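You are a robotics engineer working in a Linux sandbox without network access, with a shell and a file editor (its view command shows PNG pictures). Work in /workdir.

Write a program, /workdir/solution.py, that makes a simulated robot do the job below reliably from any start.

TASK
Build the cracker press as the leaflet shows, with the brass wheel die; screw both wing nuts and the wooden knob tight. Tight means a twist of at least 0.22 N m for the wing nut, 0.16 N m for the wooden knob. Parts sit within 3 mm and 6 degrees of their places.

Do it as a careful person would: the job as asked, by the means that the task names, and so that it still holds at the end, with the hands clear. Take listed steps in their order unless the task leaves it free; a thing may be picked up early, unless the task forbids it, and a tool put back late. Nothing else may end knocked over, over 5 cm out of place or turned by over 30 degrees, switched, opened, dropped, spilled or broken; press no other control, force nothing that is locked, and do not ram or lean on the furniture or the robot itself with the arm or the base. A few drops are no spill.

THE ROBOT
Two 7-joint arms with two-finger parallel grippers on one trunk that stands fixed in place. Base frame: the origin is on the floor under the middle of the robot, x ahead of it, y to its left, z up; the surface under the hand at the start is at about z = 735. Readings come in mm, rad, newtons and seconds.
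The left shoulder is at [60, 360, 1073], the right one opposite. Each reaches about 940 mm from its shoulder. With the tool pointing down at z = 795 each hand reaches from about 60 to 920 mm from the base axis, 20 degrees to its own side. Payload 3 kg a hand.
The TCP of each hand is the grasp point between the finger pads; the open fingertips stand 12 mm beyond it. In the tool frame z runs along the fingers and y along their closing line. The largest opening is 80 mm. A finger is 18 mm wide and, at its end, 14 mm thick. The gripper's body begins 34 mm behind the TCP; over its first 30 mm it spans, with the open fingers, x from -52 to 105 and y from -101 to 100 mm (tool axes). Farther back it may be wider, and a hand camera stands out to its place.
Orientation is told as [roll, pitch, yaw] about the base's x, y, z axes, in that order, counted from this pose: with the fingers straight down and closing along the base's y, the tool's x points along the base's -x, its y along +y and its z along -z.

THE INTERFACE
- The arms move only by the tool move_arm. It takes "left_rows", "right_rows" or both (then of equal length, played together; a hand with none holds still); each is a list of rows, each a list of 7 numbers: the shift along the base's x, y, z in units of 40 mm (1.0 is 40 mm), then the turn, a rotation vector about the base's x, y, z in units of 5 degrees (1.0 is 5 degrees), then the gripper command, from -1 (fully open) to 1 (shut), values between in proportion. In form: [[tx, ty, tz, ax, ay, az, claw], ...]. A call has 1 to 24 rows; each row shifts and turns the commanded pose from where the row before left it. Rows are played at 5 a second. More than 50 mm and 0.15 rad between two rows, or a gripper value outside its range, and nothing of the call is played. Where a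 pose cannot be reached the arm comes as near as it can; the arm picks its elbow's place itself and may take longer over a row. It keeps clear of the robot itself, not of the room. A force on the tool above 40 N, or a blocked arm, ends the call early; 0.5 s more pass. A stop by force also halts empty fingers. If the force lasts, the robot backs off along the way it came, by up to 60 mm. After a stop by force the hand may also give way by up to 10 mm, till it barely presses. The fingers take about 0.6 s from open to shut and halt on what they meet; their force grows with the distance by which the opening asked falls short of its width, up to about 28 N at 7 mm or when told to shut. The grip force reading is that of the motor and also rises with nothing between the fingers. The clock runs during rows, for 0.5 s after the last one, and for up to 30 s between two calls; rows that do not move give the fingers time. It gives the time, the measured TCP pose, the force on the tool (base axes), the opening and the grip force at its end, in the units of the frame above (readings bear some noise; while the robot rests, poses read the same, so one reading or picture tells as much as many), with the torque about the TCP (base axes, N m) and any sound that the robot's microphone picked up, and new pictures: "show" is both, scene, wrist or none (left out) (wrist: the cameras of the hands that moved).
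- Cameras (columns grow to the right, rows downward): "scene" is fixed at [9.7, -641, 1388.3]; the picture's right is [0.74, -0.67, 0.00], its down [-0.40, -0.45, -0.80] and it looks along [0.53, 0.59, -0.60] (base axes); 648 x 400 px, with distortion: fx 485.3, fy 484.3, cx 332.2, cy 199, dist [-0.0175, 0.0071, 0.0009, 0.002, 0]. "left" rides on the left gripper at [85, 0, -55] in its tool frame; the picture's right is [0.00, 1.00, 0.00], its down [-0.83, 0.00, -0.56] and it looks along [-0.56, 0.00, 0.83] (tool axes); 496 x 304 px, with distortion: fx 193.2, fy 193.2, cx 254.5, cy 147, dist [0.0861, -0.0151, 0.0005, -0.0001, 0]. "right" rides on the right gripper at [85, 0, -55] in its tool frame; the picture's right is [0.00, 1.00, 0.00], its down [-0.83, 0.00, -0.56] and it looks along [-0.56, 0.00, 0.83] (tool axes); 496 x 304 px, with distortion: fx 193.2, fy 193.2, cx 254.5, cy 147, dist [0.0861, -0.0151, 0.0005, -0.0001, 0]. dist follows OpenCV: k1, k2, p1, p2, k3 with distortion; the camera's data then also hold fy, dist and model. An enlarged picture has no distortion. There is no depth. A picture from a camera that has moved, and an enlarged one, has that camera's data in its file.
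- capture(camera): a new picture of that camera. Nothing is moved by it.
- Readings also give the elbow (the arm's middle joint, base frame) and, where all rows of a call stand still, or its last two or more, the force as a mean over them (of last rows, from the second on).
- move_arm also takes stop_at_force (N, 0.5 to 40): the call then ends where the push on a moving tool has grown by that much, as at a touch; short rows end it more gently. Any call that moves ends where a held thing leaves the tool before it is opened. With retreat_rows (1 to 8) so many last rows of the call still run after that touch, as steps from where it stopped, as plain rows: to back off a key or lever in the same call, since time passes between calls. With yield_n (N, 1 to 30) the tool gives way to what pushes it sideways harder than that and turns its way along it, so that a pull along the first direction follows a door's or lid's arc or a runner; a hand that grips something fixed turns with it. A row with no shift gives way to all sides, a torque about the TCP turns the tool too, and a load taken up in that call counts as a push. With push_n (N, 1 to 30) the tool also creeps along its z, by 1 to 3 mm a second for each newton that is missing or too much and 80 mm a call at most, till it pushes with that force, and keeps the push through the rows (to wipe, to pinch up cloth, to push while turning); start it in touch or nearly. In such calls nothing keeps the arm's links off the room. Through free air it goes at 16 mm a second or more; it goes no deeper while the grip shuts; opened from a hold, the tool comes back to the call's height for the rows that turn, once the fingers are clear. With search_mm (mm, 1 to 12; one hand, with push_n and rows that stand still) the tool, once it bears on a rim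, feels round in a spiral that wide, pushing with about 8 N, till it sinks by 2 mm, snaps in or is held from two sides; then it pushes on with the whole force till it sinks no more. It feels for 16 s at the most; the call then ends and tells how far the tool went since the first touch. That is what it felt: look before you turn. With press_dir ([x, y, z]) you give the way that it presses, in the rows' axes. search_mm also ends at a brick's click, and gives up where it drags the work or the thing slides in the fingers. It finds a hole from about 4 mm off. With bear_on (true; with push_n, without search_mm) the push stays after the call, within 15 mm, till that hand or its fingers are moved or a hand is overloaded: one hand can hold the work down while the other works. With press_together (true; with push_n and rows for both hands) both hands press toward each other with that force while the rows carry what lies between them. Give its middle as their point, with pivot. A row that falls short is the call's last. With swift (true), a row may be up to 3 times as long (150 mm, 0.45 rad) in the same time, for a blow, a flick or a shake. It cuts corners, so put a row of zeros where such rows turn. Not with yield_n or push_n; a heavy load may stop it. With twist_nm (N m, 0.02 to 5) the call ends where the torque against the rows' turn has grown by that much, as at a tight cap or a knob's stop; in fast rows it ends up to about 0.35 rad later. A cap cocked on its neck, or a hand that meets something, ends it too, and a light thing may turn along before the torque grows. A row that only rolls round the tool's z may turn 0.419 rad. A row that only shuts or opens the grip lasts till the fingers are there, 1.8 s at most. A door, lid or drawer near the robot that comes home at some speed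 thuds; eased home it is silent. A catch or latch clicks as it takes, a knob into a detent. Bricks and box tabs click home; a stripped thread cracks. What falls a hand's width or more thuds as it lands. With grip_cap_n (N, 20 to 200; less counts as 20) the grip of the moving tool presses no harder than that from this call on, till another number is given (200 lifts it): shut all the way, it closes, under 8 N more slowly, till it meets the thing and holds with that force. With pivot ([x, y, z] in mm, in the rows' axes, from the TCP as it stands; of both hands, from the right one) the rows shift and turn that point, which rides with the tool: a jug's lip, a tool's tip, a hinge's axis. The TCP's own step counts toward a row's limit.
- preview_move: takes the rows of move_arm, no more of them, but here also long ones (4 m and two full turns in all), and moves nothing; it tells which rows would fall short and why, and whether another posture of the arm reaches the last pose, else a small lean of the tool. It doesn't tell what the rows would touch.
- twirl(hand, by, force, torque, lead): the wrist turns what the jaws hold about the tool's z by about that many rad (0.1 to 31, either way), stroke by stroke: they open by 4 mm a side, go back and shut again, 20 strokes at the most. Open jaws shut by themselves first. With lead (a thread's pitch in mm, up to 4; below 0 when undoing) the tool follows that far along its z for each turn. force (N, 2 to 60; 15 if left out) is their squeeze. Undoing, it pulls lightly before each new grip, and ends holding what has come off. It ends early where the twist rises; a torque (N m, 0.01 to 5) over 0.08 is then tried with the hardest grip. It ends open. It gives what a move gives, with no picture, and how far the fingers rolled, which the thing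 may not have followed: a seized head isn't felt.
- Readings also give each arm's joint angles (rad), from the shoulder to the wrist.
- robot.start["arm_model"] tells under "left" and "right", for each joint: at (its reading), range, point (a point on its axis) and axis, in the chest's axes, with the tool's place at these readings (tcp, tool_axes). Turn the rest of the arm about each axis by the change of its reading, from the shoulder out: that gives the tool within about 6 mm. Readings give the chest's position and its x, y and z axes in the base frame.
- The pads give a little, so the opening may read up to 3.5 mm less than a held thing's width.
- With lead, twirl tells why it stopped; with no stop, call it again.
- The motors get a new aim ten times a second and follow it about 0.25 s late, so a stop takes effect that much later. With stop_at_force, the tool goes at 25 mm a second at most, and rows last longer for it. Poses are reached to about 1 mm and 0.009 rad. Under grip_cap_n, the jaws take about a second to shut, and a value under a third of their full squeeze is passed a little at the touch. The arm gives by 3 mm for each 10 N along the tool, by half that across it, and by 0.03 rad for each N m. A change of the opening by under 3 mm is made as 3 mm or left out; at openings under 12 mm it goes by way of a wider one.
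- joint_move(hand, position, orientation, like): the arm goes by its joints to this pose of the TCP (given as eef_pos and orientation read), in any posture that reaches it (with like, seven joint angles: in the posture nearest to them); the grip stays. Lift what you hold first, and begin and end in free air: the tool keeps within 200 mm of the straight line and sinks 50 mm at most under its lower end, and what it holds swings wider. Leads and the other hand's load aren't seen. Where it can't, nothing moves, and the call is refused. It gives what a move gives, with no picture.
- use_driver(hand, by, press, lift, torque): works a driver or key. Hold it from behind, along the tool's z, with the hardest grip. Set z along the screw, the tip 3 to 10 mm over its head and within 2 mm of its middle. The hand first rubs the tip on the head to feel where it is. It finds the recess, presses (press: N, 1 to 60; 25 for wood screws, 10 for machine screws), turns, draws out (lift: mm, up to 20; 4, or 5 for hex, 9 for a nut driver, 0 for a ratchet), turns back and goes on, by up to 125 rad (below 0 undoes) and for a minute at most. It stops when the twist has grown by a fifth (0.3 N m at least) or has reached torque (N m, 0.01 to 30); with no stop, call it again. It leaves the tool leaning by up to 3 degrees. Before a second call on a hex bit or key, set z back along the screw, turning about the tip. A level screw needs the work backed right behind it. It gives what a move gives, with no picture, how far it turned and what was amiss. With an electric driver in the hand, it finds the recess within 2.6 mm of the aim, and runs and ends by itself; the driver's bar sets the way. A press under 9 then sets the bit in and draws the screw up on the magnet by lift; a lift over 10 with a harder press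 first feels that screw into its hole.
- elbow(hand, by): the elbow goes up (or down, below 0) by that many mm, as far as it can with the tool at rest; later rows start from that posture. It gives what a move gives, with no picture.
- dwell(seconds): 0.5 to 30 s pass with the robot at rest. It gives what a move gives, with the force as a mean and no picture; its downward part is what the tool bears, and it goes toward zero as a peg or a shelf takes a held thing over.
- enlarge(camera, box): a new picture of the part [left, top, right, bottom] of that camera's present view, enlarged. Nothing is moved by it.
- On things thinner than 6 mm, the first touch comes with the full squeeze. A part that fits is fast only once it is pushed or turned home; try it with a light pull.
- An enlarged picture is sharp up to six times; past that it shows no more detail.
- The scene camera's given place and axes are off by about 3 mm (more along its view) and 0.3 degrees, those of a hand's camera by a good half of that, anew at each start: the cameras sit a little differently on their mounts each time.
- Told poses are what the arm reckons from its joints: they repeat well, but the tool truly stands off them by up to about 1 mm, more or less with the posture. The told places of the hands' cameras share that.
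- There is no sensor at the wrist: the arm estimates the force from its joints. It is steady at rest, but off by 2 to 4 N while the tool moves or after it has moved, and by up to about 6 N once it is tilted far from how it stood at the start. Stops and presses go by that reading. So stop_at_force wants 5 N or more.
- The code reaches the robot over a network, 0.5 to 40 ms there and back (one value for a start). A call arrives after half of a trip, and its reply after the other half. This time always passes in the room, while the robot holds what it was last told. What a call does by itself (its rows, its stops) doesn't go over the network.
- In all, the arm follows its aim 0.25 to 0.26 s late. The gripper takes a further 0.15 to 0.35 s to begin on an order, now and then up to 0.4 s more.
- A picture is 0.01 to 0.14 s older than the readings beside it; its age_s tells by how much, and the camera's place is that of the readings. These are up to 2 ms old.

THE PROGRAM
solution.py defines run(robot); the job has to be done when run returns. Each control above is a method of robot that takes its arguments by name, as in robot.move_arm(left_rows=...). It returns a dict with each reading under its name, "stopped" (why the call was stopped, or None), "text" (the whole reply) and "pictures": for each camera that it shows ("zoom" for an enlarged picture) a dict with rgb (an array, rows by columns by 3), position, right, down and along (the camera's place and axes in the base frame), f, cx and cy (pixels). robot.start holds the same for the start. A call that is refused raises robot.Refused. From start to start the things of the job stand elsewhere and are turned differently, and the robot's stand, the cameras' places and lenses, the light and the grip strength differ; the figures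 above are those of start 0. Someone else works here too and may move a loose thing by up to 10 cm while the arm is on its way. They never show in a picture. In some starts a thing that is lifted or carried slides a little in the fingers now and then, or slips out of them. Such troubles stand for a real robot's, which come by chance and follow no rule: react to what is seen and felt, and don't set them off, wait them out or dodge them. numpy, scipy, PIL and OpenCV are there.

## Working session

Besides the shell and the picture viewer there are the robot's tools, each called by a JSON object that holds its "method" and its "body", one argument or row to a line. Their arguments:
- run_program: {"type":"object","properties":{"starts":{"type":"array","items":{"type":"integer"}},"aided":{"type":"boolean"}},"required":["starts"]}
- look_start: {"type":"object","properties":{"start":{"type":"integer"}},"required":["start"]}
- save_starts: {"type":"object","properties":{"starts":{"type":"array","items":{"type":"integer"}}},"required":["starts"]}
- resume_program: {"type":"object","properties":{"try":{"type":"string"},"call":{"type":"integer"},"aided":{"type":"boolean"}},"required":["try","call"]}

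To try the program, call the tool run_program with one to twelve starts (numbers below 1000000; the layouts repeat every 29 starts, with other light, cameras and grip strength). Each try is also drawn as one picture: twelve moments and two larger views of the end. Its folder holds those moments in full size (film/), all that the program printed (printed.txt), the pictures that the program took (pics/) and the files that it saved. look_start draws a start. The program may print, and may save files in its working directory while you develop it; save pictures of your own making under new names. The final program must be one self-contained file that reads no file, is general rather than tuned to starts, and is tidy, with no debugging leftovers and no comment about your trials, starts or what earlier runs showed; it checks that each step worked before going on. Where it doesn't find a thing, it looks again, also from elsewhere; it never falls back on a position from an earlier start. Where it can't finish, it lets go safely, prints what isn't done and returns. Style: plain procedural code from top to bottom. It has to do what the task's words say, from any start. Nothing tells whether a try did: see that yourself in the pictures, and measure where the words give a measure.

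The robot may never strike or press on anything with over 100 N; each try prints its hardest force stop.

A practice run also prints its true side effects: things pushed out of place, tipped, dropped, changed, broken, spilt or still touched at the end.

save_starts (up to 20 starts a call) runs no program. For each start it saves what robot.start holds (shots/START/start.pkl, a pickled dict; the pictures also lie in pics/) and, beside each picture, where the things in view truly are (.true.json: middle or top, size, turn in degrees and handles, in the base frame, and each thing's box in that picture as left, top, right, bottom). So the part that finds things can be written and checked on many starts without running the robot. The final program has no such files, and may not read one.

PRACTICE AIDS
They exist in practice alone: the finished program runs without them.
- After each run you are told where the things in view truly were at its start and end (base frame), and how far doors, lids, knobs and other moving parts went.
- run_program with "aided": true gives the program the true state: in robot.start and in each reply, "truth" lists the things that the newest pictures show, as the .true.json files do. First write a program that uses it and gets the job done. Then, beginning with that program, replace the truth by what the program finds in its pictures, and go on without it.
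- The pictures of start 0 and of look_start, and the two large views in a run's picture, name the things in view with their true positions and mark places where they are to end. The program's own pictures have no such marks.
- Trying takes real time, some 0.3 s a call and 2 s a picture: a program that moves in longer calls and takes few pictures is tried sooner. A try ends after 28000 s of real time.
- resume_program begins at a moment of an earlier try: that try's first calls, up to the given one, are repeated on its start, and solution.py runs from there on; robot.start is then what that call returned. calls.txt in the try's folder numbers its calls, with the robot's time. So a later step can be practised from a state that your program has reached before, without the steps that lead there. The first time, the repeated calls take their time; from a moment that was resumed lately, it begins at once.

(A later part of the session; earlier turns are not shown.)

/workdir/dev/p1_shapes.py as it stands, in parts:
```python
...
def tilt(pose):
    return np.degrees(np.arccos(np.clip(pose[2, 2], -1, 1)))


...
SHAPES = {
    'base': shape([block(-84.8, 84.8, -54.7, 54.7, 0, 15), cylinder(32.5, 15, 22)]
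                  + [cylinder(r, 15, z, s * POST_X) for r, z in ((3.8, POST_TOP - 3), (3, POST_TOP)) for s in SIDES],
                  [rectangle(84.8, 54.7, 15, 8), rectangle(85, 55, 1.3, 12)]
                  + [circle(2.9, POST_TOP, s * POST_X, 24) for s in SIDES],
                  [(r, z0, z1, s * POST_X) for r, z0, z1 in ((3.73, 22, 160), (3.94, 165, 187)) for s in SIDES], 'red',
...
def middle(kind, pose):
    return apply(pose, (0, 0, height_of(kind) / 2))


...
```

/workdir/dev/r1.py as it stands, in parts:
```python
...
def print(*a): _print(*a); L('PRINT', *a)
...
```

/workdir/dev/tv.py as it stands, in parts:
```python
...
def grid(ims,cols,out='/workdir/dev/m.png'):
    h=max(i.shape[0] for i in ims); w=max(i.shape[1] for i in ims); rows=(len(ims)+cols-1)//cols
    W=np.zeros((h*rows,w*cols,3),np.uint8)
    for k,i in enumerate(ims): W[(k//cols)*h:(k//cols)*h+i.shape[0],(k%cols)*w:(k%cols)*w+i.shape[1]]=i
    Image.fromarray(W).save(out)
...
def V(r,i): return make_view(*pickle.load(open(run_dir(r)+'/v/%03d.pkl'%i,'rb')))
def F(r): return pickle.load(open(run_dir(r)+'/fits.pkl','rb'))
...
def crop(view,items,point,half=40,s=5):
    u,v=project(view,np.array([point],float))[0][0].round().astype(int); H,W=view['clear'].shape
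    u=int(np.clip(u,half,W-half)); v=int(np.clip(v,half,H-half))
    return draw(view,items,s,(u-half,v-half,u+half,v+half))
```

```bash
cd /workdir/runs; c() { grep -v "s\] $" $1/log.txt | grep -A$3 "checkpoint $2" | grep -v -E "fit#[0-9]+ (base|top plate|knob|ring|plunger)" | awk '{k=($3 ~ /^fit#/)?$1:"x"NR; if (k==prev) {c++; if (c>0) next} else c=0; prev=k; print}' | cut -c1-150; }; c 027_start1 10 400 | grep -v -E "mv [lr] (1|8) .*(w44|w16|w15)" | head -62; echo; c 027_start5 10 150 | head -32
```

```text
[357 563s] ==== checkpoint 10 real 1022
[357 563s] plan_put right -> (482.7 -318.3 749.3 h-45.0 t90.0) cpu 1.6
[357 563s] plan_shift -> ('right', '(-0.0 15.0 6.2 y90.0 t89.2)', 16) cpu 2.7
[358 569s]    mv r 8 (433.3 -200.8 919.8 y41.3 t0.2) w28.5 F [-1.2 -1.8 -2. ] Mz-0.19 q7 -21   
[359 569s] fit#313 nut [115] (436.8 -196.1 743.1 h-51.5 t89.1) moved [-0.6 -0.3 -0.1] s0.68 err [0.6 0.4 0.3] yaw -50 tilt 90
[360 571s]    mv r 10 (433.6 -200.2 789.8 y41.4 t0.2) w28.5 F [-0.4  0.5 -0.7] Mz-0.20 q7 -10   
[361 571s] fit#315 nut [115, 116] (436.8 -195.7 743.9 h-50.8 t89.2) moved [-0.8 -0.1  0.7] s0.73 err [0.7 0.6 1.1] yaw -50 tilt 90
[362 573s]    mv r 3 (432.1 -199.1 769.5 y39.2 t0.0) w28.5 F [-0.3  0.4 -0.3] Mz-0.16 q7 -6   
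[363 574s]    mv r 3 (432.8 -199.1 758.6 y39.2 t0.0) w28.5 F [-1.1 -1.4 -1.6] Mz-0.11 q7 -5 {'stop_at_force': 7.0}  
[364 575s]    mv r 1 (432.8 -199.1 758.7 y39.2 t0.0) w14.4 F [-1.1 -1.4 -1.1] Mz-0.11 q7 -5   
[365 577s]    mv r 5 (432.4 -199.3 788.1 y39.2 t0.0) w14.4 F [-1.4 -2.9 -2.1] Mz-0.36 q7 -7   
[366 577s] fit#319 nut [117] (436.4 -195.9 773.5 h-50.7 t89.2) moved [ 0.4  0.1 -0.7] s0.88 err [1.3 0.4 0.6] yaw -50 tilt 90
[366 577s] plan_put right -> (482.7 -318.3 749.3 h-45.0 t90.0) cpu 1.3
[367 581s]    mv r 11 (478.9 -323.0 923.8 y45.1 t0.7) w14.4 F [-0.8 -0.7 -1.7] Mz-0.19 q7 -41   
[368 584s]    mv r 14 (479.1 -322.5 775.9 y45.1 t0.7) w14.4 F [-2.2 -2.3 -0.8] Mz-0.03 q7 -39   
[369 586s]    mv r 7 (478.6 -322.4 765.0 y45.1 t0.7) w14.4 F [-1.2 -2.  -1.7] Mz-0.03 q7 -39 {'stop_at_force': 7.0} STOP the force on the tool changed
[370 587s]    mv r 1 (478.6 -322.4 764.9 y45.1 t0.7) w26.1 F [-1.  -1.8 -2.3] Mz-0.03 q7 -39   
[371 589s]    mv r 6 (478.6 -322.1 805.2 y45.1 t0.8) w26.1 F [-1.4  0.  -0.3] Mz-0.26 q7 -40   
[371 589s] plan_put right -> (475.2 -325.7 743.6 h-165.0 t18.0) cpu 0.3
[371 589s] plan_shift -> ('right', '(0.0 7.9 12.9 y90.0 t68.0)', 37.5) cpu 1.1
[372 592s]    mv r 9 (473.4 -327.7 915.2 y45.0 t22.2) w50.3 F [-1.5  0.9 -1.5] Mz-0.27 q7 -84   
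[373 592s] fit#320 nut [118] (484.1 -320.0 748.9 h-47.0 t89.8) moved [ 2.3 -0.2 -0.4] s0.67 err [ 0.5 -0.2 -0.1] yaw -45 tilt 90
[374 595s]    mv r 9 (473.8 -327.3 795.0 y45.0 t22.1) w50.3 F [-0.6 -1.4 -2.3] Mz-0.01 q7 -131   
[375 595s] fit#324 nut [118, 119] (483.6 -320.1 749.8 h-45.7 t89.9) moved [ 2.  -0.6  0.6] s0.77 err [ 0.1 -0.4  0.8] yaw -45 tilt 90
[376 596s]    mv r 3 (475.2 -328.7 775.6 y44.2 t22.1) w50.3 F [0.6 0.2 0. ] Mz-0.04 q7 -137   
[377 598s]    mv r 4 (475.2 -328.4 757.6 y44.1 t22.1) w50.3 F [ 1.7 -0.9 -1.7] Mz0.03 q7 -142 {'stop_at_force': 7.0}  
[378 599s]    mv r 1 (475.1 -328.5 757.5 y44.1 t22.1) w35.9 F [ 1.7 -0.8 -1.7] Mz0.02 q7 -142   
[379 601s]    mv r 5 (475.0 -328.9 787.4 y44.1 t22.1) w35.9 F [ 0.3 -0.5 -3. ] Mz-0.18 q7 -133   
[380 601s] fit#328 nut [120] (483.1 -320.3 780.2 h-42.6 t91.1) moved [ 0.2  0.6 -0.9] s0.67 err [-0. -1.  1.] yaw -45 tilt 90
[380 601s] plan_put right -> False cpu 0.0
[380 601s] PRINT nut: there is no place to put the nut
[381 606s]    mv r 21 (562.9 -20.5 989.7 y93.3 t69.4) w35.9 F [-0.3 -2.8 -3.4] Mz-0.09 q7 -37   
[384 609s]    mv r 12 (544.0 -34.5 1008.6 y167.9 t69.3) w35.9 F [ 1.4 -0.9 -3.3] Mz-0.17 q7 -39   
[387 609s] fit#331 nut [123, 125] (551.6 -35.7 995.9 h79.1 t0.8) moved [-0.9 -0.3  0.5] s0.52 err [-0.4  0.2  0.4] yaw 62 tilt 3
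[387 609s] PRINT nut: the nut sits badly in the fingers
[387 609s] plan_put right -> (550.2 124.3 744.1 h60.0 t22.0) cpu 2.9
[388 615s]    mv r 9 (548.2 125.8 918.1 y147.7 t47.9) w35.9 F [ 2.2 -2.1 -3.4] Mz-0.18 q7 -53   
[389 618s]    mv r 14 (548.1 125.1 770.4 y147.7 t47.9) w35.9 F [ 2.  -1.5 -3.7] Mz-0.10 q7 -43   
[390 621s]    mv r 7 (548.7 125.7 758.8 y147.7 t47.9) w35.9 F [ 2.  -2.6 -1.6] Mz-0.02 q7 -43 {'stop_at_force': 7.0} STOP the force on the tool change
[391 622s]    mv r 1 (548.7 125.7 758.7 y147.7 t47.9) w48.0 F [ 1.8 -2.7 -2.1] Mz-0.03 q7 -43   
[392 624s]    mv r 6 (548.3 125.3 799.2 y147.7 t47.9) w48.0 F [ 2.4 -1.5 -2.3] Mz-0.28 q7 -45   
[393 629s]    mv r 24 (468.2 -378.4 1008.2 y14.1 t4.5) w48.0 F [-2.4 -1.3 -1.9] Mz-0.29 q7 -15   
[394 630s]    mv r 3 (459.7 -430.5 1029.6 y-0.0 t0.1) w48.0 F [-0.8 -1.  -1.6] Mz0.00 q7 -9   
[395 635s]    mv l 18 (549.3 124.3 912.1 y-120.0 t0.2) w30.0 F [-1.   0.8 -3.5] Mz0.13 q7 -59   
[396 635s] fit#346 nut [126] (549.7 124.6 739.4 h59.9 t0.0) moved [-0.   0.6 -1.6] s0.47 err [-0.3 -0.4 -1.1] yaw 42 tilt 0
[397 637s]    mv l 9 (549.7 125.1 799.8 y-119.9 t0.2) w30.0 F [-2.1  1.6 -2. ] Mz0.14 q7 -53   
[398 637s] fit#348 nut [126, 127] (550.4 125.3 741.6 h60.4 t0.0) moved [1.  0.3 0.6] s0.36 err [0.4 0.3 1.1] yaw 42 tilt 0
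[399 640s]    mv l 7 (549.6 124.4 912.8 y-120.0 t0.1) w30.0 F [-2.1  2.8 -3.1] Mz0.08 q7 -59   
[400 640s] fit#352 nut [128] (549.5 124.4 740.0 h60.1 t0.0) moved [-0.3  0.7 -1. ] s0.47 err [-0.5 -0.6 -0.5] yaw 42 tilt 0
[401 642s]    mv l 9 (549.2 125.0 799.6 y-120.0 t0.1) w30.0 F [-0.1  1.7 -2.4] Mz0.19 q7 -53   
[402 642s] fit#354 nut [128, 129] (550.1 125.1 741.5 h59.2 t0.0) moved [0.6 0.5 0.5] s0.36 err [0.1 0.1 1. ] yaw 42 tilt 0
[403 644s]    mv l 3 (549.8 124.8 779.9 y-120.9 t0.0) w30.0 F [-1.1  1.4 -1.3] Mz0.28 q7 -53   
[404 645s]    mv l 5 (549.8 124.7 757.8 y-120.9 t0.0) w30.0 F [-0.5  0.5 -0.8] Mz0.32 q7 -52 {'stop_at_force': 7.0}  
[406 648s]    mv l 5 (549.8 124.6 788.0 y-120.8 t0.0) w16.0 F [-0.6  3.1 -3.5] Mz-0.22 q7 -53   
[407 651s]    mv l 14 (576.1 -71.4 984.6 y-69.0 t0.3) w16.0 F [-0.8  1.6 -1.4] Mz0.13 q7 -6   
[410 655s]    mv l 13 (598.4 -34.4 962.8 y6.3 t0.1) w16.0 F [-0.2  0.2 -1.4] Mz-0.03 q7 61   
[413 655s] fit#360 nut [132, 134] (598.9 -34.7 946.0 h-171.7 t1.0) moved [-0.4 -0.3  0.3] s0.41 err [-1.  -0.7 -0.5] yaw 169 tilt 0
[413 655s] PRINT nut: the nut sits badly in the fingers
[414 658s]    mv l 12 (576.3 -70.6 984.5 y-67.9 t0.3) w16.0 F [-0.3  0.5 -1.3] Mz-0.01 q7 -5   
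[417 662s]    mv l 12 (597.7 -34.2 962.5 y6.4 t0.1) w16.0 F [-0.4  1.5 -1.7] Mz0.12 q7 61   
[420 662s] fit#377 nut [137, 139] (598.6 -34.7 945.5 h-171.3 t0.8) moved [-0.4 -0.3  0.1] s0.41 err [-0.2 -0.7  0. ] yaw 169 tilt 0
[420 662s] PRINT nut: the nut sits badly in the fingers

[383 601s] ==== checkpoint 10 real 1114
[383 601s] plan_put right -> (489.3 -14.8 738.1 h75.0 t22.0) cpu 0.4
[383 601s] plan_shift -> ('right', '(0.0 7.5 12.2 y90.0 t72.0)', 37.5) cpu 1.5
[384 606s]    mv r 10 (492.8 -93.2 914.4 y155.0 t18.2) w50.2 F [ 0.6  1.8 -0.6] Mz-0.10 q7 -127   
[385 606s] fit#336 nut [122] (482.2 -85.0 748.1 h64.3 t90.0) moved [ 3.   0.5 -1.3] s0.66 err [-0.3  0.5 -0.9] yaw 65 tilt 90
[386 608s]    mv r 9 (493.2 -91.1 795.8 y154.9 t17.9) w50.2 F [ 0.9  1.4 -1.9] Mz-0.07 q7 -120   
[387 608s] fit#340 nut [122, 123] (482.5 -85.9 749.8 h65.5 t90.0) moved [-0.5  0.   0.5] s0.71 err [ 0.  -0.2  0.8] yaw 65 tilt 90
[388 610s]    mv r 3 (492.7 -90.8 775.6 y155.4 t17.7) w50.2 F [0.9 1.5 1. ] Mz0.07 q7 -120   
[389 611s]    mv r 4 (492.4 -91.0 757.3 y155.4 t17.8) w50.2 F [-0.1  1.   0.2] Mz0.12 q7 -120 {'stop_at_force': 7.0}  
[390 612s]    mv r 1 (492.4 -91.0 757.3 y155.4 t17.7) w36.7 F [0.2 1.3 0.2] Mz0.13 q7 -120   
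[391 614s]    mv r 5 (493.2 -90.8 786.8 y155.4 t17.7) w36.7 F [ 0.4  0.2 -2.4] Mz-0.19 q7 -120   
[392 614s] fit#344 nut [124] (483.2 -85.8 779.8 h61.3 t92.2) moved [ 0.1 -0.4 -1. ] s0.72 err [ 0.4 -0.9  0.4] yaw 65 tilt 90
[392 614s] plan_put right -> False cpu 0.0
[392 614s] PRINT nut: there is no place to put the nut
[393 619s]    mv r 22 (604.6 99.9 989.7 y111.4 t57.3) w36.7 F [-0.3  0.1  0.5] Mz-0.07 q7 -63   
[393 619s] PRINT nut: the right hand was stopped: the pose is out of its reach
[393 619s] plan_put right -> False cpu 0.0
[393 619s] PRINT nut: there is no place to put the nut
[394 620s]    mv r 5 (604.5 100.2 989.1 y111.0 t57.8) w36.7 F [-1.  -0.2 -0.7] Mz-0.06 q7 -67   
[394 620s] PRINT nut: the right hand was stopped: the pose is out of its reach
[394 620s] plan_put right -> False cpu 0.0
[394 620s] PRINT nut: there is no place to put the nut
[395 621s]    mv r 5 (604.3 100.6 989.4 y111.0 t57.8) w36.7 F [-0.8 -0.3 -0.7] Mz-0.02 q7 -67   
[395 621s] PRINT nut: the right hand was stopped: the pose is out of its reach
[395 621s] plan_put right -> False cpu 0.0
[395 621s] PRINT nut: there is no place to put the nut
[395 621s] PRINT NOT DONE 11
[395 621s] ==== checkpoint fail real 1142
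[395 621s] plan_put right -> False cpu 0.0
[395 621s] PRINT withdrawing the right hand: there is no place to put the nut
```

```bash
cd /workdir/dev; cat > t.py <<'EOF'
from tv import *
ims=[]
for r in ('027_start1','027_start3','027_start4','027_start5'):
    f=F(r); seen=set()
    for k,x in enumerate(f):
        if x['kind']=='nut' and len(x['views'])==2 and x['freedom'][0]==4 and tilt(x['out'])>45:
            p=x['out']; roll=np.degrees(np.arcsin(p[2,0])); print(r,k,x['call'],x['views'],p[:3,3],'roll %.0f s%.2f'%(roll,x['score']))
            ims.append(crop(V(r,x['views'][1]),[(SHAPES['nut'],p)],middle('nut',p),110,2)[::1,::1])
grid(ims,4)
EOF
python t.py
```

```text
027_start1 270 257 [101, 102] [ 461.74 -351.87  749.53] roll -21 s0.69
027_start1 271 257 [101, 102] [ 461.67 -352.01  749.4 ] roll -21 s0.69
027_start1 280 265 [103, 104] [ 461.79 -352.42  749.44] roll -21 s0.69
027_start1 281 265 [103, 104] [ 461.75 -352.54  749.34] roll -21 s0.69
027_start1 315 361 [115, 116] [ 436.83 -195.73  743.92] roll 0 s0.73
027_start1 316 361 [115, 116] [ 437.14 -195.45  743.4 ] roll 0 s0.72
027_start1 324 375 [118, 119] [ 483.65 -320.09  749.83] roll -14 s0.77
027_start1 325 375 [118, 119] [ 483.96 -319.85  749.53] roll -14 s0.76
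027_start3 240 256 [101, 102] [ 516.14 -183.49  749.4 ] roll -7 s0.73
027_start3 241 256 [101, 102] [ 516.15 -183.44  749.31] roll -7 s0.74
027_start3 249 270 [104, 105] [ 703.28 -200.2   749.49] roll -15 s0.74
027_start3 250 270 [104, 105] [ 703.45 -200.31  749.33] roll -15 s0.73
027_start3 278 369 [116, 117] [ 523.52 -251.28  749.42] roll 14 s0.78
027_start3 279 369 [116, 117] [ 523.45 -251.27  749.37] roll 14 s0.77
027_start4 380 357 [136, 137] [ 568.82 -245.45  749.66] roll -20 s0.73
027_start4 381 357 [136, 137] [ 568.93 -245.74  749.37] roll -20 s0.72
027_start5 290 278 [107, 108] [ 614.82 -334.95  749.42] roll 20 s0.70
027_start5 291 278 [107, 108] [ 614.85 -335.    749.37] roll 20 s0.70
027_start5 297 289 [110, 111] [ 636.72 -341.25  748.59] roll 15 s0.72
027_start5 298 289 [110, 111] [ 636.18 -341.37  749.02] roll 15 s0.71
027_start5 340 387 [122, 123] [482.48 -85.87 749.78] roll -7 s0.71
027_start5 341 387 [122, 123] [482.09 -85.66 749.46] roll -7 s0.70
```

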